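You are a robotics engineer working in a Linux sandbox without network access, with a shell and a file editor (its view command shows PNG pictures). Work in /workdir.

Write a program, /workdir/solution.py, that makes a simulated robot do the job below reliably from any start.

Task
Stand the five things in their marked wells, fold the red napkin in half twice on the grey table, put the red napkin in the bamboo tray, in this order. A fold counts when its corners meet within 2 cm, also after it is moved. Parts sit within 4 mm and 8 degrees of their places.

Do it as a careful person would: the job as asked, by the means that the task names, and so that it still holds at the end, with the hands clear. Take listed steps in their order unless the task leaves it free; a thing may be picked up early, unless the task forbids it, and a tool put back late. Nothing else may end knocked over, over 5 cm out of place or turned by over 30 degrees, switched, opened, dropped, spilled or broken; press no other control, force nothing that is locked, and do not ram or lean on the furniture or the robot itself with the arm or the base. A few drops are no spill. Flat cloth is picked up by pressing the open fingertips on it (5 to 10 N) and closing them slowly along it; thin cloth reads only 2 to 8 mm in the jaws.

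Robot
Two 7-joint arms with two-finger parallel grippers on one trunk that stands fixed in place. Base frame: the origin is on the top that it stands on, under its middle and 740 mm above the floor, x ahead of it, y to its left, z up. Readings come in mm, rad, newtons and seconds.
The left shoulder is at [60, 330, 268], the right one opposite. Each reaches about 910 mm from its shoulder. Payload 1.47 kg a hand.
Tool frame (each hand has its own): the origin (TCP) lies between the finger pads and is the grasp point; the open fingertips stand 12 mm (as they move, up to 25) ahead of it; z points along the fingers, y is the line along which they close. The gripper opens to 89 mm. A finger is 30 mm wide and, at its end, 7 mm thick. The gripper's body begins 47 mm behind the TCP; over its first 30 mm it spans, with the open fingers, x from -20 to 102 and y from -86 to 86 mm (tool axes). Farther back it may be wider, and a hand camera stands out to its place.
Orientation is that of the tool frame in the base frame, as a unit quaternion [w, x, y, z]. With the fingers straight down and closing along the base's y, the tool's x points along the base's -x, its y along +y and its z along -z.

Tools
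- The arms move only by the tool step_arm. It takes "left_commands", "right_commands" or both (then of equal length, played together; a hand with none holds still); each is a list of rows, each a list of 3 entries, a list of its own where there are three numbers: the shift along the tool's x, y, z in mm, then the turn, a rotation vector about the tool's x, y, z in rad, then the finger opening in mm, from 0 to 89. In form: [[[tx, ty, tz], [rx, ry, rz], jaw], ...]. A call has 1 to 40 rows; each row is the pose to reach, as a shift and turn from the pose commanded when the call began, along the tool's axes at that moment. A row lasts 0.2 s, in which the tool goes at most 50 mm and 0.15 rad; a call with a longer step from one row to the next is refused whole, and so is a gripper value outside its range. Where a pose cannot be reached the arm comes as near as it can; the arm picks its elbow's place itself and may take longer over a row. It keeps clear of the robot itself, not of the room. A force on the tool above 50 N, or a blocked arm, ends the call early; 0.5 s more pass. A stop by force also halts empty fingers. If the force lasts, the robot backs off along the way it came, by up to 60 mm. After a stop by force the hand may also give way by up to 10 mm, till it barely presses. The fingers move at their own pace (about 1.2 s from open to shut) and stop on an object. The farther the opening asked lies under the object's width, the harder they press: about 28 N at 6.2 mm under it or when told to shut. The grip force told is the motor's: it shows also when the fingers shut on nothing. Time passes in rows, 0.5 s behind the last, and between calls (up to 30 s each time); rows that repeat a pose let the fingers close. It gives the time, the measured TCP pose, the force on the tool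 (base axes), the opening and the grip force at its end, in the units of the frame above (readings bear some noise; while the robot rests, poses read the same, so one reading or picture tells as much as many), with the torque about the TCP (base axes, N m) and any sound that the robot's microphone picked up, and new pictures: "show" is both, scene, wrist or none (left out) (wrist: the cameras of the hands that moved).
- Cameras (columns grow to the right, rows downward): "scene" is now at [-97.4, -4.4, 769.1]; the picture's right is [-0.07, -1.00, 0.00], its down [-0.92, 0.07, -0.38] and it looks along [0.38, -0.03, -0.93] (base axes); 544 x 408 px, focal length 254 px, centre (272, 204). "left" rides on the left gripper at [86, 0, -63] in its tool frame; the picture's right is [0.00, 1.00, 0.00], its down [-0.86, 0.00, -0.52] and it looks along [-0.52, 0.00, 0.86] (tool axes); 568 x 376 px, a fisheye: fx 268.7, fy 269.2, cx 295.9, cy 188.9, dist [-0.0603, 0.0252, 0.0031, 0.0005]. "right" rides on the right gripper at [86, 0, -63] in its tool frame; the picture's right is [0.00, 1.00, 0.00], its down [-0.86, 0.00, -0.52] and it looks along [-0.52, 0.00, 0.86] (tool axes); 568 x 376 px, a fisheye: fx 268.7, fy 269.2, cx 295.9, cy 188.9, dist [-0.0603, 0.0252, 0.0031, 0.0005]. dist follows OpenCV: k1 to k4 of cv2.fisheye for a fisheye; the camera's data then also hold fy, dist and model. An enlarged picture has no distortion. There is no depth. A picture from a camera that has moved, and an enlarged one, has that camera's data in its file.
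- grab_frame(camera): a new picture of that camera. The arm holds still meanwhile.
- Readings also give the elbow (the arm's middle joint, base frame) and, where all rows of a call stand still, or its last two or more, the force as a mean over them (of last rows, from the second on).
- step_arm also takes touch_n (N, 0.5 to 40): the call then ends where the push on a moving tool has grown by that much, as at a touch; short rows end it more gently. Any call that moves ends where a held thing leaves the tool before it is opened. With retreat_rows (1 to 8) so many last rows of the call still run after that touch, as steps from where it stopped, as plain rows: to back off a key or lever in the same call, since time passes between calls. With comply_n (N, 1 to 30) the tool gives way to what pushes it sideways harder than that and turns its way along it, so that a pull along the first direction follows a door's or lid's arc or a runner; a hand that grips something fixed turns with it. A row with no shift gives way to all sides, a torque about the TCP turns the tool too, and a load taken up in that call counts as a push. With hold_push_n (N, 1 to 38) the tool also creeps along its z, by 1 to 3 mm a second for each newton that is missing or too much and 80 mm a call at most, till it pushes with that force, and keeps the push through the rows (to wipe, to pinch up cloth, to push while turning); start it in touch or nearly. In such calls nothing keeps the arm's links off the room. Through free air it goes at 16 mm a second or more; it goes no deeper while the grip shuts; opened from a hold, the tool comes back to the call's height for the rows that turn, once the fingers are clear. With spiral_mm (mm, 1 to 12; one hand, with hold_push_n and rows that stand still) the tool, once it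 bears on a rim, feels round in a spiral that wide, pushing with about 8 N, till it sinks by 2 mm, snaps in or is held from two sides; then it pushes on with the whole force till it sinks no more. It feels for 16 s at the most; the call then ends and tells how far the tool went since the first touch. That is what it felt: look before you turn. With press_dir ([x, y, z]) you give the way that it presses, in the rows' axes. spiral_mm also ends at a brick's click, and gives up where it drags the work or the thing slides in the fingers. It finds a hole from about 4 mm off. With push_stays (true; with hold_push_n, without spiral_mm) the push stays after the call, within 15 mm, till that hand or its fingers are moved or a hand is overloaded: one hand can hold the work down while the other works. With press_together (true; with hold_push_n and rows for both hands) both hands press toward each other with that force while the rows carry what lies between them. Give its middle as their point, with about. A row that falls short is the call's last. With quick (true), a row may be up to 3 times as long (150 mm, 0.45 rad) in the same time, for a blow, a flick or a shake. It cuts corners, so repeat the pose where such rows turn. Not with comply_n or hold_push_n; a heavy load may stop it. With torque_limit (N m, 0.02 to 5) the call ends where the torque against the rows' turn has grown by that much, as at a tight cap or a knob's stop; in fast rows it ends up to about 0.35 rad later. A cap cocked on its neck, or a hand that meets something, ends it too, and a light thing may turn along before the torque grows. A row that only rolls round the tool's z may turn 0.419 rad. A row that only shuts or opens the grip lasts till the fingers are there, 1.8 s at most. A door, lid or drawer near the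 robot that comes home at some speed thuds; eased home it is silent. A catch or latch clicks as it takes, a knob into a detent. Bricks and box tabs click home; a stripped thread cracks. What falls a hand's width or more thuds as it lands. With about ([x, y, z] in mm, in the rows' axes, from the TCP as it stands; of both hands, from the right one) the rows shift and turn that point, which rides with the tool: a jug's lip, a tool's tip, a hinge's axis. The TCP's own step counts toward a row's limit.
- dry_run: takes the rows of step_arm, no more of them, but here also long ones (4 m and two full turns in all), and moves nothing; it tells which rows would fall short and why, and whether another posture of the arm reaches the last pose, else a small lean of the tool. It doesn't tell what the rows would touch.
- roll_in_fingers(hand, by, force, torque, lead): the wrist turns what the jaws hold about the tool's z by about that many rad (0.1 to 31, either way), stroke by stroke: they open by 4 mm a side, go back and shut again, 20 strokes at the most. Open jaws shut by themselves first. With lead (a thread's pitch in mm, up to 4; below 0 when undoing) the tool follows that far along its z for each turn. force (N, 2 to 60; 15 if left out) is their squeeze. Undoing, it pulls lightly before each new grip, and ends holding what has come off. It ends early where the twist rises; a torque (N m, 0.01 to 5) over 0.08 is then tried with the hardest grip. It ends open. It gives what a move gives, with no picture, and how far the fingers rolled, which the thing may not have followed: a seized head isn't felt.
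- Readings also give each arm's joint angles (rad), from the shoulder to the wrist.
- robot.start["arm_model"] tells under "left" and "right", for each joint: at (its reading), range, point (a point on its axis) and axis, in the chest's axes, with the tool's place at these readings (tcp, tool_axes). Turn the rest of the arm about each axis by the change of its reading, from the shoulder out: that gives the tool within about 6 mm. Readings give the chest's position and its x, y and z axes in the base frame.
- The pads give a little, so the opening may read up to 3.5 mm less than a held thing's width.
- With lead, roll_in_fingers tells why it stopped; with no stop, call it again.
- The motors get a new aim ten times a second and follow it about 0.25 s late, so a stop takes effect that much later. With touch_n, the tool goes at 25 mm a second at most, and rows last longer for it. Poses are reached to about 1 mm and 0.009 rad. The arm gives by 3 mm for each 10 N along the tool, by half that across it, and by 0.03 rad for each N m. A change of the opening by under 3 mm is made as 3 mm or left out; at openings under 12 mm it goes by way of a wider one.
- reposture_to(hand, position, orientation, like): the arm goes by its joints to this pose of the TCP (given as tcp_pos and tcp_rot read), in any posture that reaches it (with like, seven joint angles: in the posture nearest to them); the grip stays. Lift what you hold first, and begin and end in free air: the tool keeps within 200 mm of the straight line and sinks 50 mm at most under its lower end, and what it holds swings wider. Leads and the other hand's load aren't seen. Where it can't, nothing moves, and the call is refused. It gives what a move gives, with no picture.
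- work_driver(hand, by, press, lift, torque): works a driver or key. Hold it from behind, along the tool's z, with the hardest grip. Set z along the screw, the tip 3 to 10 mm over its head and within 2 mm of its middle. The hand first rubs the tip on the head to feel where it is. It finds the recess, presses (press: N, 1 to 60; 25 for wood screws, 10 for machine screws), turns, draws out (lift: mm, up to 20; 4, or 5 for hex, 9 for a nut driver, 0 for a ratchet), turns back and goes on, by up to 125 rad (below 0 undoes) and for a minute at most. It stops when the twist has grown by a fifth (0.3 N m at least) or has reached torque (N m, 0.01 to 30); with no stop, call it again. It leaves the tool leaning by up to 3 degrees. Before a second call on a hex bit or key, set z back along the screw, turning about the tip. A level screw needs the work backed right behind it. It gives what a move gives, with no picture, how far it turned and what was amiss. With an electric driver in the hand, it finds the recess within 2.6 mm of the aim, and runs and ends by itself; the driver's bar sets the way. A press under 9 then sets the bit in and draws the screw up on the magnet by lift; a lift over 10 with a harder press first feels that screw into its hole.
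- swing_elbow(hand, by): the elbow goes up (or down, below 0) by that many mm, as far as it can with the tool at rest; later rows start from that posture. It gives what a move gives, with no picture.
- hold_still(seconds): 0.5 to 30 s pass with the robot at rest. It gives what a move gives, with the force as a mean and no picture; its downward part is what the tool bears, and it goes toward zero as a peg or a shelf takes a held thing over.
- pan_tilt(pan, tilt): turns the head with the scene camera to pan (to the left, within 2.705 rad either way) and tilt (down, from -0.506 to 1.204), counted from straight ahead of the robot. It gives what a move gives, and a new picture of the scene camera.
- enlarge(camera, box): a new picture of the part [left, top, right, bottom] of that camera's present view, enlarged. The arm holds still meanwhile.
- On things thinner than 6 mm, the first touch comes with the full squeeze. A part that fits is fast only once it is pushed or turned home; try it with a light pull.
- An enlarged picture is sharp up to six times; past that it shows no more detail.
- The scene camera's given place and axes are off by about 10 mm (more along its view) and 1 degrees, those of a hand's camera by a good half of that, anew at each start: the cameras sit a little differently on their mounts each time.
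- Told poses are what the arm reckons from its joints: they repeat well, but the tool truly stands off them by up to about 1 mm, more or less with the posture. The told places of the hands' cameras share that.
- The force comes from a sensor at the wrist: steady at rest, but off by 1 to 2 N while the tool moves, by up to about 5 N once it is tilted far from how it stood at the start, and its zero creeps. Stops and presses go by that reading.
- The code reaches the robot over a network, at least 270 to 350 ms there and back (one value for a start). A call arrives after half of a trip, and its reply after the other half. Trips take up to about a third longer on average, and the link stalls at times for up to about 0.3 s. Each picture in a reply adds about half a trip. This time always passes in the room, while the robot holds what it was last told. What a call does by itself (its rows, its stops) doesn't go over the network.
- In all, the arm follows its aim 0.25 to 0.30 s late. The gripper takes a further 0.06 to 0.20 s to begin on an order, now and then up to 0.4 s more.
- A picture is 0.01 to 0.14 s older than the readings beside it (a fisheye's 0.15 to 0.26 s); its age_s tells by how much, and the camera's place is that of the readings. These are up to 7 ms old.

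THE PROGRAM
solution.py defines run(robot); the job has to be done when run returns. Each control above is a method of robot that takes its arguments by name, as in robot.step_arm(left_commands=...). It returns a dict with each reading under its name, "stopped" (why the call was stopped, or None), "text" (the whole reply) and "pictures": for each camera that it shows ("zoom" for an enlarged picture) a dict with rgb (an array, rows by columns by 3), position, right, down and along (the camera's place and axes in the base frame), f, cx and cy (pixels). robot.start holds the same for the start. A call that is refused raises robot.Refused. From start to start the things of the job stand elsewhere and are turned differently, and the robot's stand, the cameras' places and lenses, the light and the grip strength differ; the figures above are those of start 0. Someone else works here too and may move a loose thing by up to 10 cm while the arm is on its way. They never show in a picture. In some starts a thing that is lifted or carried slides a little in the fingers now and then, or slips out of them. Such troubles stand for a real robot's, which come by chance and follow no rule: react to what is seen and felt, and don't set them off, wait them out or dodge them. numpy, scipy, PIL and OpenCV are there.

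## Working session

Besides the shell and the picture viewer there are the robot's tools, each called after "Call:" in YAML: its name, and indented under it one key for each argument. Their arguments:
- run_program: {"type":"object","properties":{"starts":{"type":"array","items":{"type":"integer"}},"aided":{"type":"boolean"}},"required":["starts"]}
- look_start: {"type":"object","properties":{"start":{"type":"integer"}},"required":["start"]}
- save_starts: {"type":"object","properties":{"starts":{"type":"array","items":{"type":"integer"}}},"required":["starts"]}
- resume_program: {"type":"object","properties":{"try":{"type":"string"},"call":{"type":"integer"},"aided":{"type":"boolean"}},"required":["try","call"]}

Start 0 reads:
clock: 0.0
left_tcp_pos: [462.7, 9.3, 244.2]
left_tcp_rot: [-0.001, -0.001, 1.0, 0.001]
left_force: [0.0, 0.0, 0.0]
left_ft_torque: [0.0, 0.0, 0.0]
left_finger_gap: 88.8
left_grip_force: 0.1
left_joint angles: [0.429, 0.145, 0.26, 1.824, -0.04, 1.18, -2.438]
left_elbow: [139.0, 278.9, 550.8]
right_tcp_pos: [488.4, -422.4, 274.9]
right_tcp_rot: [0.0, 0.001, 1.0, 0.0]
right_force: [0.0, 0.0, 0.0]
right_ft_torque: [0.0, 0.0, 0.0]
right_finger_gap: 88.8
right_grip_force: 0.1
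right_joint angles: [-1.026, -0.185, 0.757, 2.047, 0.133, 1.232, 2.82]
right_elbow: [82.0, -297.8, 563.1]
chest position: [-0.1, 0.1, 268.2]
chest axes: [[1.0, -0.0002, 0.0], [0.0002, 1.0, 0.0], [0.0, 0.0, 1.0]]
head pan, tilt: [-0.072, 1.185]
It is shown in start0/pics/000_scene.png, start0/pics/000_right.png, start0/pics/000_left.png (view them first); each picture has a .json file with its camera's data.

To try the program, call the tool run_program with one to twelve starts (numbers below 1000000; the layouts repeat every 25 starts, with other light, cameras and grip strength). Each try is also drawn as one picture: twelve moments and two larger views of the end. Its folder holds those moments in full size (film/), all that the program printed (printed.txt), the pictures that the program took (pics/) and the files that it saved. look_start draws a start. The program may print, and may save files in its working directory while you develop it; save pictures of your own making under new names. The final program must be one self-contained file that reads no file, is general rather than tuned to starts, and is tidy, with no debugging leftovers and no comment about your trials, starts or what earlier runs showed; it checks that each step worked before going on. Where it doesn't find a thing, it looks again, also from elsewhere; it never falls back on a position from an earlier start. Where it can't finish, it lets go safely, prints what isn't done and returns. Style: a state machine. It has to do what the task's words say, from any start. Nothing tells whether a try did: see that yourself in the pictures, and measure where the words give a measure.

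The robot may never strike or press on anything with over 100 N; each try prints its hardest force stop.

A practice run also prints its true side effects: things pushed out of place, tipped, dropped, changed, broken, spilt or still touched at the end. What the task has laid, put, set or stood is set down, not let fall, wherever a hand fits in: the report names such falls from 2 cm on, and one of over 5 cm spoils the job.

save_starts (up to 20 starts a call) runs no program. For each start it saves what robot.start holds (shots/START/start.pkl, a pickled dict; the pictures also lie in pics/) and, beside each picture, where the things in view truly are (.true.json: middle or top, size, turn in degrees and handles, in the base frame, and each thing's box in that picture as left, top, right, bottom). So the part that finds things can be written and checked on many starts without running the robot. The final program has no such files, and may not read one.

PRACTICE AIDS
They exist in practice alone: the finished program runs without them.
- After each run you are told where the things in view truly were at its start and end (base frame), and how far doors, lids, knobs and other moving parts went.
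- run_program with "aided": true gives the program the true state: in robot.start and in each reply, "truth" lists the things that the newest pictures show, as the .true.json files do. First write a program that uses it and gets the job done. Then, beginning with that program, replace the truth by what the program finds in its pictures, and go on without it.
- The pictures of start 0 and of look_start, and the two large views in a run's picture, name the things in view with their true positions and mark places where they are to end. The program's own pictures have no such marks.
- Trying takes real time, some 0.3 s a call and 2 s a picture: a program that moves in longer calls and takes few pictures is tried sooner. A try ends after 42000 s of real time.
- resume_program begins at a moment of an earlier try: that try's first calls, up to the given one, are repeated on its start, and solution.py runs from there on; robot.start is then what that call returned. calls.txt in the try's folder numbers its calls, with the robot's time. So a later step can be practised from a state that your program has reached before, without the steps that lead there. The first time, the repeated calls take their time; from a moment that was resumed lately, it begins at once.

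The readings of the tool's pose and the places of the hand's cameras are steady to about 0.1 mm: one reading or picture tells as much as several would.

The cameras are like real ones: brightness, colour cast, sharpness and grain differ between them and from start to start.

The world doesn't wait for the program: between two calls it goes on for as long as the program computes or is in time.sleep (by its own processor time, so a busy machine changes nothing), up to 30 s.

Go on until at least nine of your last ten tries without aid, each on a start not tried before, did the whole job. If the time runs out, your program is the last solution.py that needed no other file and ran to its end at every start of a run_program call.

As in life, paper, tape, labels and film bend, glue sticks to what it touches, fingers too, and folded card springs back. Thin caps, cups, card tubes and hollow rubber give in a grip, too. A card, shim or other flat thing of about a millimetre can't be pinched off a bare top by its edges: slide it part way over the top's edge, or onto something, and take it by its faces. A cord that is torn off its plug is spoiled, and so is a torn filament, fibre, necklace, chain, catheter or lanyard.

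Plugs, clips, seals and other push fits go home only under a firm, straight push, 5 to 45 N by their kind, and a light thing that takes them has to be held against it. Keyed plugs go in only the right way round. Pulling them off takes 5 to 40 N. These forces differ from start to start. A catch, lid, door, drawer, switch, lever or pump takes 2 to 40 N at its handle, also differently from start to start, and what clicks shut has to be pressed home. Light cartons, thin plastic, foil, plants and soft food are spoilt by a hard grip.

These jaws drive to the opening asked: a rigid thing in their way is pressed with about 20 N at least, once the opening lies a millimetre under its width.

```bash
cd /workdir; ls -laR . | head -50; cat start0/pics/*.json; nproc; free -g; python3 -c "import cv2, numpy, scipy; print(cv2.__version__, numpy.__version__, scipy.__version__)"
```

```text
.:
total 16
drwxr-xr-x  4 agent agent 4096 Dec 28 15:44 .
drwxr-xr-x 22 root  root  4096 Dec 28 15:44 ..
drwxr-xr-x  2 agent agent 4096 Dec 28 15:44 pics
drwxr-xr-x  3 agent agent 4096 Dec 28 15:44 start0

./pics:
total 8
drwxr-xr-x 2 agent agent 4096 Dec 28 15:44 .
drwxr-xr-x 4 agent agent 4096 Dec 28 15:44 ..

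./start0:
total 12
drwxr-xr-x 3 agent agent 4096 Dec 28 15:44 .
drwxr-xr-x 4 agent agent 4096 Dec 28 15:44 ..
drwxr-xr-x 2 agent agent 4096 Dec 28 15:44 pics

./start0/pics:
total 884
drwxr-xr-x 2 agent agent   4096 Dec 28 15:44 .
drwxr-xr-x 3 agent agent   4096 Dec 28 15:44 ..
-rw-r--r-- 1 agent agent    265 Jan  1  1970 000_left.json
-rw-r--r-- 1 agent agent 313799 Jan  1  1970 000_left.png
-rw-r--r-- 1 agent agent    270 Jan  1  1970 000_right.json
-rw-r--r-- 1 agent agent 248719 Jan  1  1970 000_right.png
-rw-r--r-- 1 agent agent    194 Jan  1  1970 000_scene.json
-rw-r--r-- 1 agent agent 318159 Jan  1  1970 000_scene.png
{"position": [376.7, 9.7, 306.4], "right": [-0.002, 1.0, 0.0014], "down": [0.8557, 0.0009, 0.5175], "along": [0.5175, 0.0022, -0.8557], "f": 268.7, "cx": 295.9, "cy": 188.9, "fy": 269.2, "dist": [-0.0603, 0.0252, 0.0031, 0.0005], "model": "fisheye", "age_s": 0.245}{"position": [402.2, -422.1, 338.0], "right": [0.0012, 1.0, 0.0002], "down": [0.8551, -0.0012, 0.5183], "along": [0.5183, -0.0004, -0.8551], "f": 268.7, "cx": 295.9, "cy": 188.9, "fy": 269.2, "dist": [-0.0603, 0.0252, 0.0031, 0.0005], "model": "fisheye", "age_s": 0.196}{"position": [-97.4, -4.4, 769.1], "right": [-0.0716, -0.9974, 0.0], "down": [-0.9239, 0.0663, -0.3768], "along": [0.3758, -0.027, -0.9263], "f": 253.5, "cx": 272.0, "cy": 204.0, "age_s": 0.023}2
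               total        used        free      shared  buff/cache   available
Mem:               3           0           3           0           0           3
Swap:              0           0           0
4.12.0 2.3.5 1.16.1
```

View /workdir/start0/pics/000_scene.png

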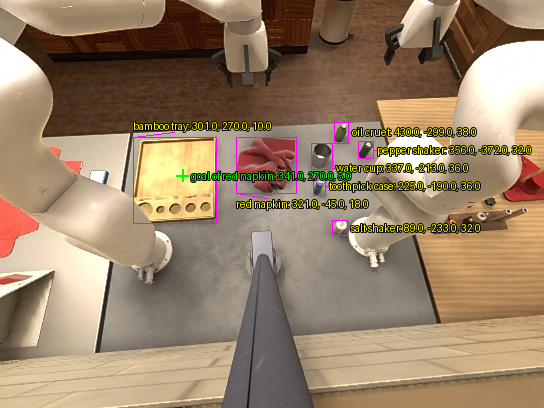

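View /workdir/start0/pics/000_left.png

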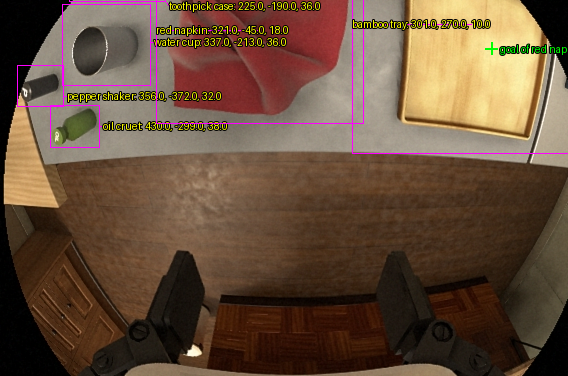

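View /workdir/start0/pics/000_right.png

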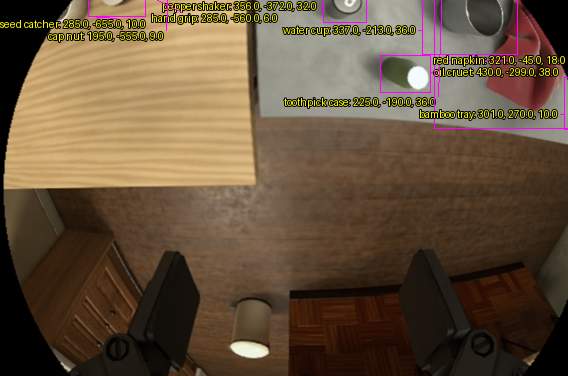

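Call:
save_starts:
  starts: [0,1,2,3,4,5,6,7,8,9,10,11,12,13,14,15,16,17,18,19]

```text
shots/0: start.pkl, pics/000_scene.true.json, pics/000_right.true.json, pics/000_left.true.json
shots/1: start.pkl, pics/000_scene.true.json, pics/000_right.true.json, pics/000_left.true.json
shots/2: start.pkl, pics/000_scene.true.json, pics/000_right.true.json, pics/000_left.true.json
shots/3: start.pkl, pics/000_scene.true.json, pics/000_right.true.json, pics/000_left.true.json
shots/4: start.pkl, pics/000_scene.true.json, pics/000_right.true.json, pics/000_left.true.json
shots/5: start.pkl, pics/000_scene.true.json, pics/000_right.true.json, pics/000_left.true.json
shots/6: start.pkl, pics/000_scene.true.json, pics/000_right.true.json, pics/000_left.true.json
shots/7: start.pkl, pics/000_scene.true.json, pics/000_right.true.json, pics/000_left.true.json
shots/8: start.pkl, pics/000_scene.true.json, pics/000_right.true.json, pics/000_left.true.json
shots/9: start.pkl, pics/000_scene.true.json, pics/000_right.true.json, pics/000_left.true.json
shots/10: start.pkl, pics/000_scene.true.json, pics/000_right.true.json, pics/000_left.true.json
shots/11: start.pkl, pics/000_scene.true.json, pics/000_right.true.json, pics/000_left.true.json
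shots/12: start.pkl, pics/000_scene.true.json, pics/000_right.true.json, pics/000_left.true.json
shots/13: start.pkl, pics/000_scene.true.json, pics/000_right.true.json, pics/000_left.true.json
shots/14: start.pkl, pics/000_scene.true.json, pics/000_right.true.json, pics/000_left.true.json
shots/15: start.pkl, pics/000_scene.true.json, pics/000_right.true.json, pics/000_left.true.json
shots/16: start.pkl, pics/000_scene.true.json, pics/000_right.true.json, pics/000_left.true.json
shots/17: start.pkl, pics/000_scene.true.json, pics/000_right.true.json, pics/000_left.true.json
shots/18: start.pkl, pics/000_scene.true.json, pics/000_right.true.json, pics/000_left.true.json
shots/19: start.pkl, pics/000_scene.true.json, pics/000_right.true.json, pics/000_left.true.json
```

Call:
look_start:
  start: 1

```text
clock: 0.0
left_tcp_pos: [389.8, 39.5, 290.0]
left_tcp_rot: [0.0, -0.001, 1.0, 0.0]
left_force: [0.0, 0.0, 0.0]
left_ft_torque: [0.0, 0.0, 0.0]
left_finger_gap: 88.8
left_grip_force: 0.1
left_joint angles: [0.567, -0.133, 0.147, 2.007, 0.021, 1.267, -2.435]
left_elbow: [66.1, 317.0, 565.1]
right_tcp_pos: [446.3, -451.5, 303.7]
right_tcp_rot: [0.001, 0.0, 1.0, 0.0]
right_force: [0.0, 0.0, 0.0]
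right_ft_torque: [0.0, 0.0, 0.0]
right_finger_gap: 88.8
right_grip_force: 0.1
right_joint angles: [-1.208, -0.368, 0.768, 2.079, 0.26, 1.34, 2.606]
right_elbow: [68.8, -251.0, 555.0]
chest position: [-0.1, -0.1, 268.0]
chest axes: [[1.0, -0.0002, 0.0], [0.0002, 1.0, 0.0], [0.0, 0.0, 1.0]]
head pan, tilt: [-0.072, 1.244]
pictures: runs/002_start1/pics/000_scene.png, runs/002_start1/pics/000_right.png, runs/002_start1/pics/000_left.png
```

Call:
save_starts:
  starts: [20,21,22,23,24]

```text
shots/20: start.pkl, pics/000_scene.true.json, pics/000_right.true.json, pics/000_left.true.json
shots/21: start.pkl, pics/000_scene.true.json, pics/000_right.true.json, pics/000_left.true.json
shots/22: start.pkl, pics/000_scene.true.json, pics/000_right.true.json, pics/000_left.true.json
shots/23: start.pkl, pics/000_scene.true.json, pics/000_right.true.json, pics/000_left.true.json
shots/24: start.pkl, pics/000_scene.true.json, pics/000_right.true.json, pics/000_left.true.json
```

```bash
cd /workdir; ls shots/0/pics; cat shots/0/pics/000_scene.true.json; echo; python3 -c "
import pickle
d=pickle.load(open('shots/0/start.pkl','rb'))
for k,v in d.items():
    if k=='pictures':
        for c,p in v.items(): print(c,{a:(b if a!='rgb' else b.shape) for a,b in p.items()})
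    else: print(k,':',v)
"
```

```text
000_left.json
000_left.png
000_left.true.json
000_right.json
000_right.png
000_right.true.json
000_scene.json
000_scene.png
000_scene.true.json
{"time_s": 0.0, "things": [{"name": "salt shaker", "centre": [89.0, -233.0, 32.0], "size": [30.0, 30.0, 63.0], "yaw": -155.0, "tilt": 0, "foot_top_z": [0.0, 63.0], "box": [332, 220, 347, 235]}, {"name": "pepper shaker", "centre": [356.0, -372.0, 32.0], "size": [30.0, 30.0, 63.0], "yaw": -31.0, "tilt": 0, "foot_top_z": [0.0, 63.0], "box": [358, 141, 373, 158]}, {"name": "oil cruet", "centre": [430.0, -299.0, 38.0], "size": [34.0, 34.0, 76.0], "yaw": -31.0, "tilt": 0, "foot_top_z": [0.0, 76.0], "box": [334, 122, 348, 143]}, {"name": "toothpick case", "centre": [225.0, -190.0, 36.0], "size": [24.0, 24.0, 72.0], "yaw": 85.0, "tilt": 0, "foot_top_z": [0.0, 72.0], "box": [313, 178, 325, 195]}, {"name": "water cup", "centre": [337.0, -213.0, 36.0], "size": [58.0, 57.0, 72.0], "yaw": -119.0, "tilt": 0, "foot_top_z": [0.0, 72.0], "box": [311, 143, 332, 169]}, {"name": "red napkin", "centre": [321.0, -45.0, 18.0], "corners": [[440.0, 3.0, 11.0], [289.0, 75.0, 1.0], [240.0, -80.0, 1.0], [430.0, -140.0, 3.0]], "top_z": 53.0, "own_corners": [[302.0, -93.0, 1.0], [224.0, -34.0, 17.0], [289.0, 75.0, 1.0], [430.0, -140.0, 3.0]], "lies_open": 0.32, "box": [236, 137, 296, 193]}, {"name": "grey table", "top": [153.0, -15.0, 0.0], "size": [900.0, 684.0], "yaw": -90.0}, {"name": "taste tray", "top": [341.0, 270.0, 5.0], "size": [246.0, 208.0], "yaw": 90.0}, {"name": "hand grip", "centre": [285.0, -560.0, 6.0], "size": [57.0, 57.0, 12.0], "yaw": 90.0, "tilt": 0, "foot_top_z": [0.0, 12.0]}, {"name": "bamboo tray", "centre": [301.0, 270.0, 10.0], "size": [258.0, 300.0, 20.0], "yaw": 90.0, "tilt": 0, "foot_top_z":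 [0.0, 20.0], "box": [133, 137, 216, 223]}, {"name": "seed catcher", "centre": [285.0, -655.0, 10.0], "size": [54.0, 54.0, 20.0], "yaw": 90.0, "tilt": 0, "foot_top_z": [0.0, 20.0]}, {"name": "cap nut", "centre": [195.0, -555.0, 9.0], "size": [22.0, 22.0, 18.0], "yaw": -90.0, "tilt": 0, "foot_top_z": [0.0, 19.0]}]}
stopped : None
text : clock: 0.0
left_tcp_pos: [462.7, 9.3, 244.2]
left_tcp_rot: [-0.001, -0.001, 1.0, 0.001]
left_force: [0.0, 0.0, 0.0]
left_ft_torque: [0.0, 0.0, 0.0]
left_finger_gap: 88.8
left_grip_force: 0.1
left_joint angles: [0.429, 0.145, 0.26, 1.824, -0.04, 1.18, -2.438]
left_elbow: [139.0, 278.9, 550.8]
right_tcp_pos: [488.4, -422.4, 274.9]
right_tcp_rot: [0.0, 0.001, 1.0, 0.0]
right_force: [0.0, 0.0, 0.0]
right_ft_torque: [0.0, 0.0, 0.0]
right_finger_gap: 88.8
right_grip_force: 0.1
right_joint angles: [-1.026, -0.185, 0.757, 2.047, 0.133, 1.232, 2.82]
right_elbow: [82.0, -297.8, 563.1]
chest position: [-0.1, 0.1, 268.2]
chest axes: [[1.0, -0.0002, 0.0], [0.0002, 1.0, 0.0], [0.0, 0.0, 1.0]]
head pan, tilt: [-0.072, 1.185]
clock : 0.0
left_tcp_pos : [462.7, 9.3, 244.2]
left_tcp_rot : [-0.001, -0.001, 1.0, 0.001]
left_force : [0.0, 0.0, 0.0]
left_ft_torque : [0.0, 0.0, 0.0]
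left_finger_gap : 88.8
left_grip_force : 0.1
left_joint angles : [0.429, 0.145, 0.26, 1.824, -0.04, 1.18, -2.438]
left_elbow : [139.0, 278.9, 550.8]
right_tcp_pos : [488.4, -422.4, 274.9]
right_tcp_rot : [0.0, 0.001, 1.0, 0.0]
right_force : [0.0, 0.0, 0.0]
right_ft_torque : [0.0, 0.0, 0.0]
right_finger_gap : 88.8
right_grip_force : 0.1
right_joint angles : [-1.026, -0.185, 0.757, 2.047, 0.133, 1.232, 2.82]
right_elbow : [82.0, -297.8, 563.1]
chest position : [-0.1, 0.1, 268.2]
chest axes : [[1.0, -0.0002, 0.0], [0.0002, 1.0, 0.0], [0.0, 0.0, 1.0]]
head pan, tilt : [-0.072, 1.185]
scene {'position': array([-97.4,  -4.4, 769.1]), 'right': array([-0.0716, -0.9974,  0.    ]), 'down': array([-0.9239,  0.0663, -0.3768]), 'along': array([ 0.3758, -0.027 , -0.9263]), 'f': 253.5, 'cx': 272.0, 'cy': 204.0, 'age_s': 0.023, 'rgb': (408, 544, 3)}
right {'position': array([ 402.2, -422.1,  338. ]), 'right': array([1.2e-03, 1.0e+00, 2.0e-04]), 'down': array([ 0.8551, -0.0012,  0.5183]), 'along': array([ 5.183e-01, -4.000e-04, -8.551e-01]), 'f': 268.7, 'cx': 295.9, 'cy': 188.9, 'fy': 269.2, 'dist': array([-0.0603,  0.0252,  0.0031,  0.0005]), 'model': 'fisheye', 'age_s': 0.196, 'rgb': (376, 568, 3)}
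left {'position': array([376.7,   9.7, 306.4]), 'right': array([-0.002 ,  1.    ,  0.0014]), 'down': array([0.8557, 0.0009, 0.5175]), 'along': array([ 0.5175,  0.0022, -0.8557]), 'f': 268.7, 'cx': 295.9, 'cy': 188.9, 'fy': 269.2, 'dist': array([-0.0603,  0.0252,  0.0031,  0.0005]), 'model': 'fisheye', 'age_s': 0.245, 'rgb': (376, 568, 3)}
arm_model : {'left': {'at': [0.42935, 0.14556, 0.25936, 1.82335, -0.04067, 1.17932, -2.43857], 'range': [[-3.05433, 3.05433], [-2.02458, 2.05949], [-3.05433, 3.05433], [-0.05236, 3.15905], [-3.05433, 3.05433], [-1.65806, 3.10669], [-3.05433, 3.05433]], 'point': [[60.0, 330.0, 0.0], [60.0, 330.0, 0.0], [98.7, 312.3, 289.9], [138.7, 279.2, 282.6], [405.1, 58.2, 222.9], [405.1, 58.2, 222.9], [463.0, 9.3, 125.8]], 'axis': [[0.0, 0.0, -1.0], [0.4163, 0.9092, 0.0], [-0.1319, 0.0604, -0.9894], [0.6331, 0.7732, -0.0372], [-0.7056, 0.5962, 0.383], [0.6455, 0.7638, 0.0004], [0.0009, -0.0013, 1.0]], 'slides': [False, False, False, False, False, False, False], 'tcp': [462.9, 9.5, -24.0], 'tool_axes': [[-1.0, -0.0014, 0.0009], [-0.0014, 1.0, 0.0013], [-0.0009, 0.0013, -1.0]]}, 'right': {'at': [-1.02625, -0.18431, 0.75695, 2.04675, 0.13352, 1.23255, 2.8208], 'range': [[-3.05433, 3.05433], [-2.02458, 2.05949], [-3.05433, 3.05433], [-0.05236, 3.15905], [-3.05433, 3.05433], [-1.65806, 3.10669], [-3.05433, 3.05433]], 'point': [[60.0, -330.0, 0.0], [60.0, -330.0, 0.0], [32.2, -284.1, 288.1], [82.5, -297.5, 295.1], [416.3, -398.2, 253.8], [416.3, -398.2, 253.8], [488.4, -422.3, 156.8]], 'axis': [[0.0, 0.0, 1.0], [0.8554, 0.518, 0.0], [-0.0949, 0.1567, 0.9831], [0.2721, 0.954, -0.1258], [0.8946, -0.299, -0.332], [0.3169, 0.9485, -0.0002], [-0.0002, -0.0002, -1.0]], 'slides': [False, False, False, False, False, False, False], 'tcp': [488.4, -422.3, 7.0], 'tool_axes':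 [[-1.0, 0.0017, 0.0002], [0.0017, 1.0, -0.0002], [-0.0002, -0.0002, -1.0]]}}
```

View /workdir/runs/002_start1/pics/000_scene.png

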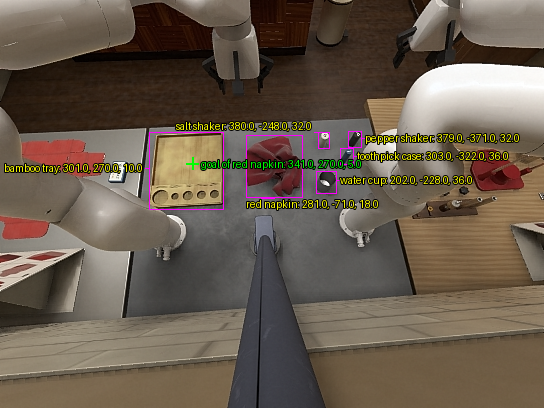

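```bash
cd /workdir; cat > tab.py <<'E'
import json,glob
for s in range(25):
    th={}
    for c in ['scene','left','right']:
        for t in json.load(open(f'shots/{s}/pics/000_{c}.true.json'))['things']:
            th.setdefault(t['name'],t)
    print('--',s)
    for n in ['salt shaker','pepper shaker','oil cruet','toothpick case','water cup','bamboo tray']:
        t=th.get(n)
        print('  ',n, (t['centre'],t['size'],t['yaw']) if t else None, end=';')
    t=th['red napkin']; print('\n   nap',t['centre'],t['own_corners'],t['top_z'],t['lies_open'], th['grey table']['top'], th['grey table']['size'], th['grey table']['yaw'])
    if s<2: print(list(th))
E
python3 tab.py
python3 - <<'E'
import pickle, numpy as np, cv2
ims=[]
for s in range(25):
    d=pickle.load(open(f'/workdir/shots/{s}/start.pkl','rb'))
    im=d['pictures']['scene']['rgb'][90:300,100:440].copy()
    cv2.putText(im,str(s),(5,20),0,0.7,(0,255,0),2)
    ims.append(im)
g=np.vstack([np.hstack(ims[i*5:i*5+5]) for i in range(5)])
cv2.imwrite('/workdir/pics/all.png',g[:,:,::-1])
E
```

```text
-- 0
   salt shaker ([89.0, -233.0, 32.0], [30.0, 30.0, 63.0], -155.0);   pepper shaker ([356.0, -372.0, 32.0], [30.0, 30.0, 63.0], -31.0);   oil cruet ([430.0, -299.0, 38.0], [34.0, 34.0, 76.0], -31.0);   toothpick case ([225.0, -190.0, 36.0], [24.0, 24.0, 72.0], 85.0);   water cup ([337.0, -213.0, 36.0], [58.0, 57.0, 72.0], -119.0);   bamboo tray ([301.0, 270.0, 10.0], [258.0, 300.0, 20.0], 90.0);
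   nap [321.0, -45.0, 18.0] [[302.0, -93.0, 1.0], [224.0, -34.0, 17.0], [289.0, 75.0, 1.0], [430.0, -140.0, 3.0]] 53.0 0.32 [153.0, -15.0, 0.0] [900.0, 684.0] -90.0
['salt shaker', 'pepper shaker', 'oil cruet', 'toothpick case', 'water cup', 'red napkin', 'grey table', 'taste tray', 'hand grip', 'bamboo tray', 'seed catcher', 'cap nut']
-- 1
   salt shaker ([380.0, -248.0, 32.0], [30.0, 30.0, 63.0], -126.0);   pepper shaker ([379.0, -371.0, 32.0], [30.0, 30.0, 63.0], 136.0);   oil cruet ([308.0, -409.0, 38.0], [34.0, 34.0, 76.0], -138.0);   toothpick case ([303.0, -322.0, 36.0], [24.0, 24.0, 72.0], -84.0);   water cup ([202.0, -228.0, 36.0], [58.0, 57.0, 72.0], -104.0);   bamboo tray ([301.0, 270.0, 10.0], [258.0, 300.0, 20.0], 90.0);
   nap [281.0, -71.0, 18.0] [[257.0, -121.0, 1.0], [161.0, -75.0, 22.0], [219.0, 52.0, 1.0], [417.0, -102.0, 1.0]] 56.0 0.37 [153.0, -15.0, 0.0] [900.0, 684.0] -90.0
['salt shaker', 'pepper shaker', 'oil cruet', 'toothpick case', 'water cup', 'red napkin', 'grey table', 'taste tray', 'hand grip', 'bamboo tray', 'seed catcher', 'cap nut', 'juice cup', 'crossbar']
-- 2
   salt shaker ([344.0, -422.0, 32.0], [30.0, 30.0, 63.0], -141.0);   pepper shaker ([369.0, -235.0, 32.0], [30.0, 30.0, 63.0], -122.0);   oil cruet ([199.0, -296.0, 38.0], [34.0, 34.0, 76.0], 159.0);   toothpick case ([265.0, -324.0, 36.0], [24.0, 24.0, 72.0], 90.0);   water cup ([337.0, -334.0, 36.0], [58.0, 57.0, 72.0], 65.0);   bamboo tray None;
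   nap [306.0, -74.0, 18.0] [[309.0, -138.0, 1.0], [192.0, -49.0, 37.0], [224.0, 13.0, 1.0], [421.0, -91.0, 1.0]] 52.0 0.32 [153.0, -15.0, 0.0] [900.0, 684.0] -90.0
-- 3
   salt shaker ([305.0, -242.0, 32.0], [30.0, 30.0, 63.0], -105.0);   pepper shaker ([420.0, -136.0, 32.0], [30.0, 30.0, 63.0], -98.0);   oil cruet ([434.0, -238.0, 38.0], [34.0, 34.0, 76.0], -70.0);   toothpick case ([164.0, -179.0, 36.0], [24.0, 24.0, 72.0], 111.0);   water cup ([248.0, -344.0, 36.0], [58.0, 57.0, 72.0], -140.0);   bamboo tray ([301.0, 320.0, 10.0], [258.0, 300.0, 20.0], 90.0);
   nap [308.0, -49.0, 18.0] [[294.0, -97.0, 1.0], [199.0, -58.0, 10.0], [226.0, 35.0, 1.0], [438.0, -57.0, 1.0]] 54.0 0.32 [154.0, 35.0, 0.0] [900.0, 684.0] -90.0
-- 4
   salt shaker ([196.0, -393.0, 32.0], [30.0, 30.0, 63.0], -167.0);   pepper shaker ([302.0, -407.0, 32.0], [30.0, 30.0, 63.0], 54.0);   oil cruet ([305.0, -344.0, 38.0], [34.0, 34.0, 76.0], 80.0);   toothpick case ([472.0, -392.0, 36.0], [24.0, 24.0, 72.0], -77.0);   water cup ([267.0, -251.0, 36.0], [58.0, 57.0, 72.0], -92.0);   bamboo tray None;
   nap [316.0, -94.0, 19.0] [[304.0, -132.0, 1.0], [221.0, -126.0, 17.0], [270.0, 28.0, 1.0], [414.0, -113.0, 1.0]] 55.0 0.33 [153.0, -15.0, 0.0] [900.0, 684.0] -90.0
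-- 5
   salt shaker ([387.0, -272.0, 32.0], [30.0, 30.0, 63.0], 15.0);   pepper shaker ([179.0, -304.0, 32.0], [30.0, 30.0, 63.0], 64.0);   oil cruet ([314.0, -231.0, 38.0], [34.0, 34.0, 76.0], -174.0);   toothpick case ([444.0, -383.0, 36.0], [24.0, 24.0, 72.0], 26.0);   water cup ([285.0, -350.0, 36.0], [58.0, 57.0, 72.0], -155.0);   bamboo tray ([300.0, 320.0, 10.0], [258.0, 300.0, 20.0], 90.0);
   nap [240.0, -18.0, 18.0] [[216.0, -39.0, 1.0], [161.0, 62.0, 30.0], [245.0, 92.0, 1.0], [302.0, -74.0, 1.0]] 53.0 0.28 [154.0, 35.0, 0.0] [900.0, 684.0] -90.0
-- 6
   salt shaker ([256.0, -214.0, 32.0], [30.0, 30.0, 63.0], -48.0);   pepper shaker ([241.0, -385.0, 32.0], [30.0, 30.0, 63.0], 180.0);   oil cruet ([483.0, -285.0, 38.0], [34.0, 34.0, 76.0], -176.0);   toothpick case ([355.0, -371.0, 36.0], [24.0, 24.0, 72.0], 91.0);   water cup ([357.0, -280.0, 36.0], [58.0, 57.0, 72.0], -101.0);   bamboo tray None;
   nap [279.0, -53.0, 17.0] [[253.0, -73.0, 1.0], [168.0, -18.0, 22.0], [262.0, 68.0, 1.0], [386.0, -140.0, 1.0]] 53.0 0.35 [153.0, -15.0, 0.0] [900.0, 684.0] -90.0
-- 7
   salt shaker ([355.0, -298.0, 32.0], [30.0, 30.0, 63.0], 17.0);   pepper shaker ([384.0, -381.0, 32.0], [30.0, 30.0, 63.0], 168.0);   oil cruet ([393.0, -236.0, 38.0], [34.0, 34.0, 76.0], 55.0);   toothpick case ([455.0, -361.0, 36.0], [24.0, 24.0, 72.0], 88.0);   water cup ([139.0, -132.0, 36.0], [58.0, 57.0, 72.0], 132.0);   bamboo tray None;
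   nap [291.0, -56.0, 18.0] [[255.0, -86.0, 1.0], [198.0, 1.0, 20.0], [290.0, 53.0, 1.0], [357.0, -121.0, 1.0]] 48.0 0.31 [153.0, -15.0, 0.0] [900.0, 684.0] -90.0
-- 8
   salt shaker ([255.0, -314.0, 32.0], [30.0, 30.0, 63.0], -114.0);   pepper shaker ([393.0, -235.0, 32.0], [30.0, 30.0, 63.0], 30.0);   oil cruet ([312.0, -353.0, 38.0], [34.0, 34.0, 76.0], 17.0);   toothpick case ([306.0, -231.0, 36.0], [24.0, 24.0, 72.0], 55.0);   water cup ([155.0, -264.0, 36.0], [58.0, 57.0, 72.0], 50.0);   bamboo tray ([301.0, 270.0, 10.0], [258.0, 300.0, 20.0], 90.0);
   nap [236.0, -56.0, 18.0] [[212.0, -80.0, 1.0], [140.0, -20.0, 19.0], [221.0, 57.0, 1.0], [342.0, -143.0, 1.0]] 57.0 0.31 [153.0, -15.0, 0.0] [900.0, 684.0] -90.0
-- 9
   salt shaker ([361.0, -404.0, 32.0], [30.0, 30.0, 63.0], 144.0);   pepper shaker ([326.0, -347.0, 32.0], [30.0, 30.0, 63.0], -86.0);   oil cruet ([206.0, -293.0, 38.0], [34.0, 34.0, 76.0], 124.0);   toothpick case ([432.0, -283.0, 36.0], [24.0, 24.0, 72.0], 7.0);   water cup ([387.0, -212.0, 36.0], [58.0, 57.0, 72.0], 179.0);   bamboo tray None;
   nap [278.0, -18.0, 17.0] [[245.0, -89.0, 5.0], [171.0, -16.0, 19.0], [210.0, 87.0, 1.0], [431.0, -29.0, 1.0]] 54.0 0.36 [153.0, -15.0, 0.0] [900.0, 684.0] -90.0
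-- 10
   salt shaker ([304.0, -366.0, 32.0], [30.0, 30.0, 63.0], -12.0);   pepper shaker ([410.0, -281.0, 32.0], [30.0, 30.0, 63.0], -41.0);   oil cruet ([424.0, -378.0, 38.0], [34.0, 34.0, 76.0], 56.0);   toothpick case ([142.0, -229.0, 36.0], [24.0, 24.0, 72.0], -60.0);   water cup ([306.0, -287.0, 36.0], [58.0, 57.0, 72.0], 63.0);   bamboo tray ([300.0, 270.0, 10.0], [258.0, 300.0, 20.0], 90.0);
   nap [272.0, -54.0, 18.0] [[254.0, -73.0, 1.0], [199.0, -15.0, 1.0], [258.0, 69.0, 1.0], [338.0, -150.0, 1.0]] 53.0 0.31 [154.0, -15.0, 0.0] [900.0, 684.0] -90.0
-- 11
   salt shaker ([318.0, -351.0, 32.0], [30.0, 30.0, 63.0], 96.0);   pepper shaker ([449.0, -274.0, 32.0], [30.0, 30.0, 63.0], 166.0);   oil cruet ([257.0, -265.0, 38.0], [34.0, 34.0, 76.0], 100.0);   toothpick case ([441.0, -345.0, 36.0], [24.0, 24.0, 72.0], -108.0);   water cup ([212.0, -386.0, 36.0], [58.0, 57.0, 72.0], 164.0);   bamboo tray ([301.0, 220.0, 10.0], [258.0, 300.0, 20.0], 90.0);
   nap [261.0, -110.0, 19.0] [[250.0, -168.0, 1.0], [146.0, -79.0, 30.0], [213.0, 8.0, 1.0], [392.0, -174.0, 4.0]] 55.0 0.33 [153.0, -65.0, 0.0] [900.0, 684.0] -90.0
-- 12
   salt shaker ([178.0, -387.0, 32.0], [30.0, 30.0, 63.0], 91.0);   pepper shaker ([429.0, -420.0, 32.0], [30.0, 30.0, 63.0], 105.0);   oil cruet ([419.0, -341.0, 38.0], [34.0, 34.0, 76.0], 148.0);   toothpick case ([453.0, -173.0, 36.0], [24.0, 24.0, 72.0], 109.0);   water cup ([236.0, -294.0, 36.0], [58.0, 57.0, 72.0], -24.0);   bamboo tray None;
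   nap [295.0, -65.0, 15.0] [[273.0, -86.0, 1.0], [205.0, -13.0, 8.0], [288.0, 46.0, 1.0], [377.0, -157.0, 1.0]] 48.0 0.3 [154.0, -15.0, 0.0] [900.0, 684.0] -90.0
-- 13
   salt shaker ([341.0, -261.0, 32.0], [30.0, 30.0, 63.0], -125.0);   pepper shaker ([218.0, -204.0, 32.0], [30.0, 30.0, 63.0], -9.0);   oil cruet ([374.0, -450.0, 38.0], [34.0, 34.0, 76.0], 9.0);   toothpick case ([188.0, -428.0, 36.0], [24.0, 24.0, 72.0], 8.0);   water cup ([416.0, -346.0, 36.0], [58.0, 57.0, 72.0], 105.0);   bamboo tray ([300.0, 270.0, 10.0], [258.0, 300.0, 20.0], 90.0);
   nap [249.0, -69.0, 17.0] [[226.0, -95.0, 1.0], [147.0, -51.0, 20.0], [232.0, 50.0, 1.0], [335.0, -126.0, 1.0]] 52.0 0.31 [154.0, -15.0, 0.0] [900.0, 684.0] -90.0
-- 14
   salt shaker ([227.0, -360.0, 32.0], [30.0, 30.0, 63.0], -15.0);   pepper shaker ([329.0, -342.0, 32.0], [30.0, 30.0, 63.0], -91.0);   oil cruet ([410.0, -435.0, 38.0], [34.0, 34.0, 76.0], 173.0);   toothpick case ([338.0, -393.0, 36.0], [24.0, 24.0, 72.0], 178.0);   water cup ([231.0, -272.0, 36.0], [58.0, 57.0, 72.0], -147.0);   bamboo tray None;
   nap [250.0, -139.0, 19.0] [[218.0, -178.0, 1.0], [135.0, -112.0, 23.0], [194.0, -50.0, 1.0], [373.0, -195.0, 1.0]] 61.0 0.32 [153.0, -65.0, 0.0] [900.0, 684.0] -90.0
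-- 15
   salt shaker ([447.0, -479.0, 32.0], [30.0, 30.0, 63.0], 35.0);   pepper shaker ([285.0, -352.0, 32.0], [30.0, 30.0, 63.0], -36.0);   oil cruet ([382.0, -396.0, 38.0], [34.0, 34.0, 76.0], -89.0);   toothpick case ([430.0, -337.0, 36.0], [24.0, 24.0, 72.0], 3.0);   water cup ([150.0, -222.0, 36.0], [58.0, 57.0, 72.0], -63.0);   bamboo tray ([301.0, 220.0, 10.0], [258.0, 300.0, 20.0], 90.0);
   nap [281.0, -102.0, 20.0] [[247.0, -151.0, 1.0], [180.0, -69.0, 16.0], [289.0, 33.0, 1.0], [349.0, -169.0, 1.0]] 59.0 0.31 [153.0, -65.0, 0.0] [900.0, 684.0] -90.0
-- 16
   salt shaker ([186.0, -168.0, 32.0], [30.0, 30.0, 63.0], 30.0);   pepper shaker ([420.0, -394.0, 32.0], [30.0, 30.0, 63.0], 86.0);   oil cruet ([346.0, -354.0, 38.0], [34.0, 34.0, 76.0], 132.0);   toothpick case ([205.0, -378.0, 36.0], [24.0, 24.0, 72.0], 76.0);   water cup ([375.0, -237.0, 36.0], [58.0, 57.0, 72.0], 92.0);   bamboo tray ([301.0, 270.0, 10.0], [258.0, 300.0, 20.0], 90.0);
   nap [321.0, -29.0, 20.0] [[302.0, -73.0, 1.0], [213.0, -13.0, 23.0], [289.0, 76.0, 1.0], [450.0, -89.0, 4.0]] 58.0 0.3 [153.0, -15.0, 0.0] [900.0, 684.0] -90.0
-- 17
   salt shaker ([430.0, -211.0, 32.0], [30.0, 30.0, 63.0], 27.0);   pepper shaker ([216.0, -187.0, 32.0], [30.0, 30.0, 63.0], 47.0);   oil cruet ([359.0, -304.0, 38.0], [34.0, 34.0, 76.0], 61.0);   toothpick case ([475.0, -420.0, 36.0], [24.0, 24.0, 72.0], -155.0);   water cup ([394.0, -393.0, 36.0], [58.0, 57.0, 72.0], 111.0);   bamboo tray ([300.0, 270.0, 10.0], [258.0, 300.0, 20.0], 90.0);
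   nap [312.0, -84.0, 18.0] [[287.0, -110.0, 1.0], [208.0, -35.0, 29.0], [278.0, 32.0, 1.0], [426.0, -142.0, 1.0]] 55.0 0.32 [153.0, -15.0, 0.0] [900.0, 684.0] -90.0
-- 18
   salt shaker ([440.0, -320.0, 32.0], [30.0, 30.0, 63.0], -139.0);   pepper shaker ([457.0, -425.0, 32.0], [30.0, 30.0, 63.0], 130.0);   oil cruet ([347.0, -340.0, 38.0], [34.0, 34.0, 76.0], -45.0);   toothpick case ([406.0, -230.0, 36.0], [24.0, 24.0, 72.0], -31.0);   water cup ([211.0, -404.0, 36.0], [58.0, 57.0, 72.0], -60.0);   bamboo tray ([300.0, 270.0, 10.0], [258.0, 300.0, 20.0], 90.0);
   nap [330.0, -41.0, 18.0] [[300.0, -71.0, 1.0], [216.0, -1.0, 23.0], [323.0, 92.0, 1.0], [412.0, -85.0, 1.0]] 58.0 0.33 [154.0, -15.0, 0.0] [900.0, 684.0] -90.0
-- 19
   salt shaker ([344.0, -375.0, 32.0], [30.0, 30.0, 63.0], -40.0);   pepper shaker ([434.0, -275.0, 32.0], [30.0, 30.0, 63.0], -85.0);   oil cruet ([188.0, -210.0, 38.0], [34.0, 34.0, 76.0], -135.0);   toothpick case ([404.0, -338.0, 36.0], [24.0, 24.0, 72.0], 104.0);   water cup ([234.0, -396.0, 36.0], [58.0, 57.0, 72.0], -122.0);   bamboo tray ([301.0, 270.0, 10.0], [258.0, 300.0, 20.0], 90.0);
   nap [267.0, -50.0, 20.0] [[243.0, -77.0, 1.0], [164.0, -22.0, 23.0], [229.0, 43.0, 1.0], [378.0, -119.0, 1.0]] 54.0 0.31 [153.0, -15.0, 0.0] [900.0, 684.0] -90.0
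-- 20
   salt shaker ([306.0, -185.0, 32.0], [30.0, 30.0, 63.0], 112.0);   pepper shaker ([398.0, -426.0, 32.0], [30.0, 30.0, 63.0], -72.0);   oil cruet ([379.0, -371.0, 38.0], [34.0, 34.0, 76.0], 89.0);   toothpick case ([196.0, -367.0, 36.0], [24.0, 24.0, 72.0], 56.0);   water cup ([298.0, -290.0, 36.0], [58.0, 57.0, 72.0], 143.0);   bamboo tray None;
   nap [281.0, -30.0, 17.0] [[264.0, -87.0, 1.0], [178.0, -21.0, 21.0], [260.0, 77.0, 1.0], [402.0, -99.0, 3.0]] 51.0 0.3 [153.0, -15.0, 0.0] [900.0, 684.0] -90.0
-- 21
   salt shaker ([322.0, -293.0, 32.0], [30.0, 30.0, 63.0], 150.0);   pepper shaker ([229.0, -239.0, 32.0], [30.0, 30.0, 63.0], 137.0);   oil cruet ([405.0, -195.0, 38.0], [34.0, 34.0, 76.0], -89.0);   toothpick case ([341.0, -353.0, 36.0], [24.0, 24.0, 72.0], -69.0);   water cup ([246.0, -393.0, 36.0], [58.0, 57.0, 72.0], -153.0);   bamboo tray ([301.0, 270.0, 10.0], [258.0, 300.0, 20.0], 90.0);
   nap [229.0, -37.0, 17.0] [[213.0, -80.0, 1.0], [125.0, -11.0, 14.0], [199.0, 67.0, 1.0], [368.0, -92.0, 5.0]] 57.0 0.31 [153.0, -15.0, 0.0] [900.0, 684.0] -90.0
-- 22
   salt shaker ([382.0, -375.0, 32.0], [30.0, 30.0, 63.0], 167.0);   pepper shaker ([157.0, -276.0, 32.0], [30.0, 30.0, 63.0], -29.0);   oil cruet ([449.0, -217.0, 38.0], [34.0, 34.0, 76.0], -58.0);   toothpick case ([206.0, -353.0, 36.0], [24.0, 24.0, 72.0], -6.0);   water cup ([317.0, -279.0, 36.0], [58.0, 57.0, 72.0], -120.0);   bamboo tray None;
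   nap [314.0, -10.0, 18.0] [[270.0, -63.0, 5.0], [202.0, -6.0, 20.0], [284.0, 93.0, 1.0], [478.0, -70.0, 2.0]] 53.0 0.38 [153.0, -15.0, 0.0] [900.0, 684.0] -90.0
-- 23
   salt shaker ([388.0, -197.0, 32.0], [30.0, 30.0, 63.0], -1.0);   pepper shaker ([444.0, -192.0, 32.0], [30.0, 30.0, 63.0], -49.0);   oil cruet ([370.0, -269.0, 38.0], [34.0, 34.0, 76.0], 144.0);   toothpick case ([215.0, -290.0, 36.0], [24.0, 24.0, 72.0], -39.0);   water cup ([330.0, -355.0, 36.0], [58.0, 57.0, 72.0], 57.0);   bamboo tray ([301.0, 320.0, 10.0], [258.0, 300.0, 20.0], 90.0);
   nap [315.0, -28.0, 17.0] [[278.0, -77.0, 9.0], [198.0, -43.0, 15.0], [246.0, 83.0, 1.0], [485.0, -54.0, 1.0]] 52.0 0.38 [154.0, 35.0, 0.0] [900.0, 684.0] -90.0
-- 24
   salt shaker ([414.0, -226.0, 32.0], [30.0, 30.0, 63.0], -57.0);   pepper shaker ([397.0, -310.0, 32.0], [30.0, 30.0, 63.0], 37.0);   oil cruet ([292.0, -273.0, 38.0], [34.0, 34.0, 76.0], 5.0);   toothpick case ([402.0, -386.0, 36.0], [24.0, 24.0, 72.0], 120.0);   water cup ([280.0, -375.0, 36.0], [58.0, 57.0, 72.0], 63.0);   bamboo tray None;
   nap [247.0, -82.0, 17.0] [[207.0, -115.0, 1.0], [141.0, -62.0, 20.0], [229.0, 50.0, 1.0], [355.0, -157.0, 1.0]] 52.0 0.36 [154.0, -15.0, 0.0] [900.0, 684.0] -90.0
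```

View /workdir/pics/all.png

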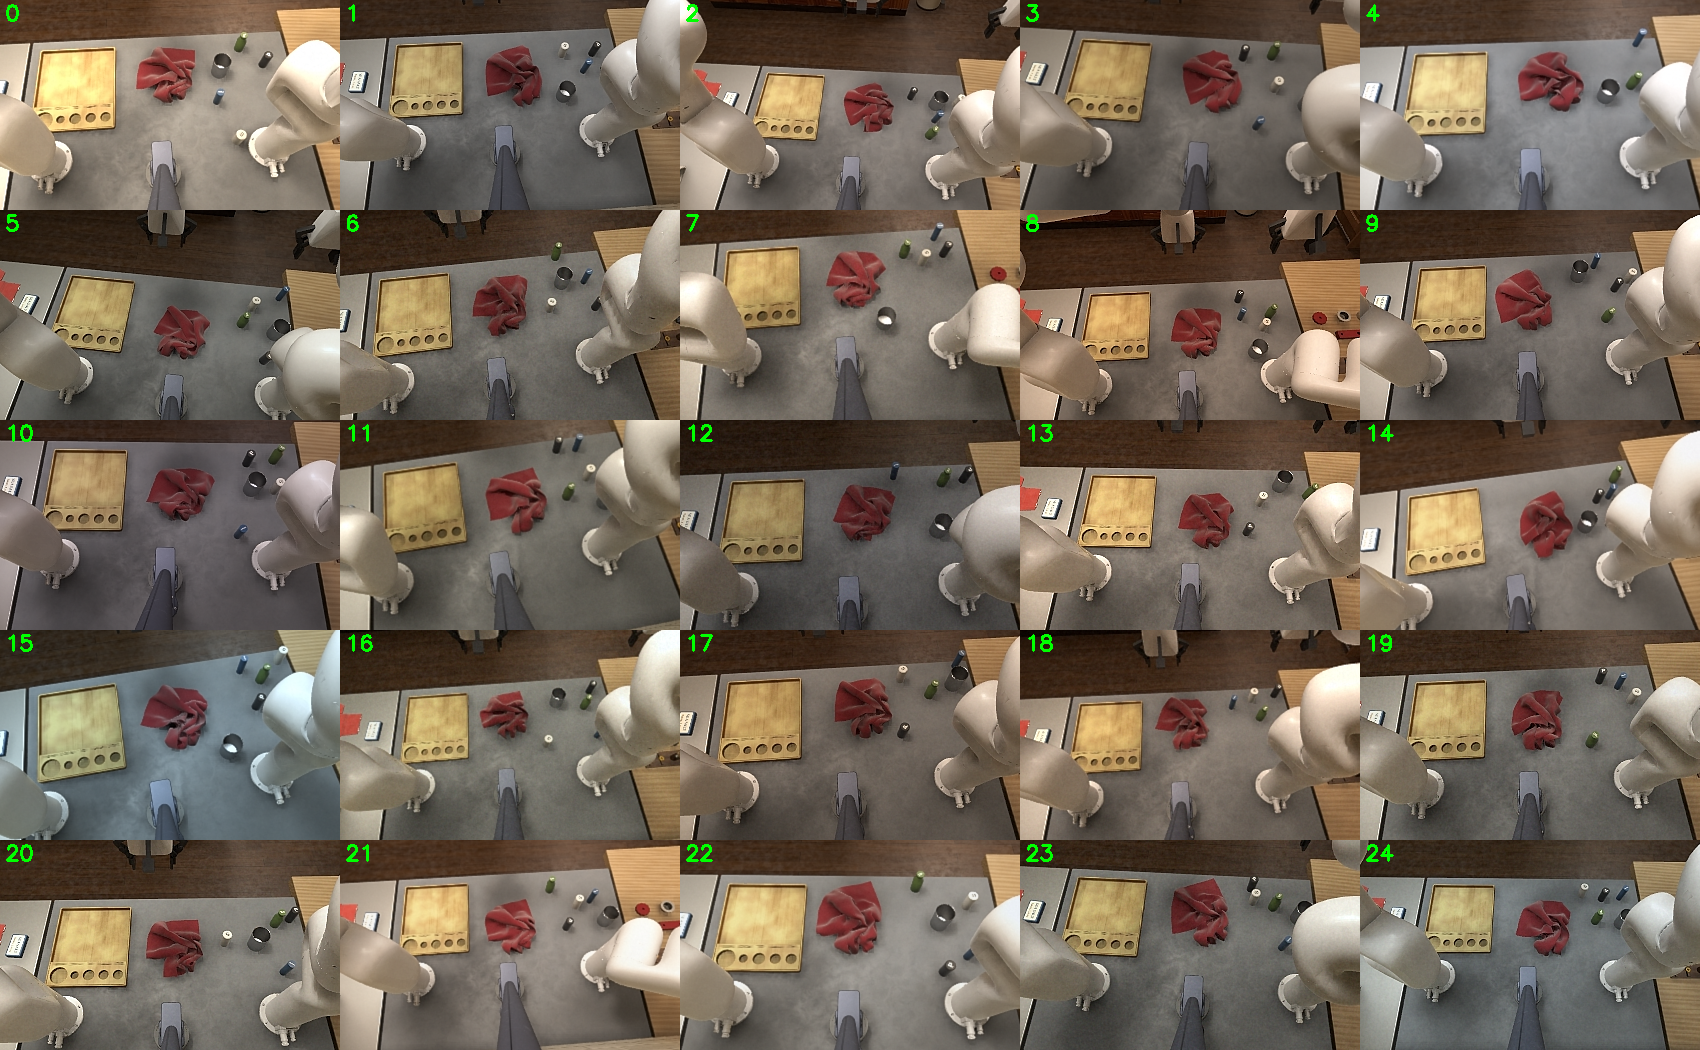

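```bash
cd /workdir; mkdir -p dev; cat > dev/base.py <<'E'
import numpy as np, cv2, pickle
from scipy.spatial.transform import Rotation as Rot

def rot_of(q):
    return Rot.from_quat([q[1], q[2], q[3], q[0]]).as_matrix()

def down(yaw=0.0, pitch=0.0, roll=0.0):
    """Fingers down; yaw about base z; pitch about the tool's y"""
    return Rot.from_euler('z', yaw).as_matrix() @ np.diag([-1., 1., -1.]) @ Rot.from_euler('y', pitch).as_matrix() @ Rot.from_euler('x', roll).as_matrix()

class Bot:
    def __init__(s, robot):
        s.r = robot; s.last = robot.start
        s.jaw = {h: float(robot.start[h+'_finger_gap']) for h in ('left','right')}
        s.log=[]
    def call(s, name, **kw):
        s.last = getattr(s.r, name)(**kw) if name in ('grab_frame','enlarge') else getattr(s.r, name)(**kw)
        return s.last
    def pose(s, h):
        return np.array(s.last[h+'_tcp_pos'], float), rot_of(s.last[h+'_tcp_rot'])
    def rows(s, h, way, n):
        pass
    def move(s, goals, step=45., turn=0.14, show=None, nmin=1, **kw):
        """goals: hand -> (pos, R, jaw)"""
        for _ in range(4):
            n = nmin; d = {}
            for h, (p, R, j) in goals.items():
                p0, R0 = s.pose(h)
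                t = R0.T @ ((p0 if p is None else np.array(p, float)) - p0)
                v = Rot.from_matrix(R0.T @ (R0 if R is None else R)).as_rotvec()
                if j is not None: s.jaw[h] = j
                d[h] = (t, v)
                n = max(n, int(np.ceil(np.linalg.norm(t)/step)), int(np.ceil(np.linalg.norm(v)/turn)))
            m = min(n, 40)
            a = {h+'_commands': [[(t*(i+1)/n).tolist(), (v*(i+1)/n).tolist(), float(min(89,s.jaw[h]))] for i in range(m)] for h, (t, v) in d.items()}
            if show and m == n: a['show'] = show
            s.last = s.r.step_arm(**a, **kw)
            if s.last['stopped']: print('STOP', s.last['stopped'])
            if m == n or s.last['stopped']: break
        return s.last
def keep(name, obj):
    pickle.dump(obj, open(name+'.pkl','wb'))
E
cat > dev/e1.py <<'E'
def run(robot):
    b = Bot(robot)
    z = robot.enlarge(camera='scene', box=[120,120,230,230]); print(z['text']); print(z.keys(), z['pictures'].keys(), {k:v for k,v in z['pictures']['zoom'].items() if k!='rgb'})
    robot.enlarge(camera='scene', box=[220,120,320,210])
    robot.enlarge(camera='scene', box=[300,110,400,240])
    r = b.move({'left':([330,270,170], down(0, 0.0), None), 'right':([400,-300,230], down(0,0.0), None)}, show='both'); print(r['text'])
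    r = b.move({'left':([200,270,170], down(0, 0.0), None), 'right':([400,-300,230], down(0,-0.5), None)}, show='both'); print(r['text'])
    r = b.move({'left':([280,270,170], down(0, 0.54), None), 'right':([400,-300,230], down(0,0.54), None)}, show='both'); print(r['text'])
    z = robot.enlarge(camera='left', box=[150,50,450,250]); print(z['text']); print({k:v for k,v in z['pictures']['zoom'].items() if k!='rgb'})
    print(r.get('truth'))
E
cat dev/base.py dev/e1.py > solution.py
```

```text
(no output)
```

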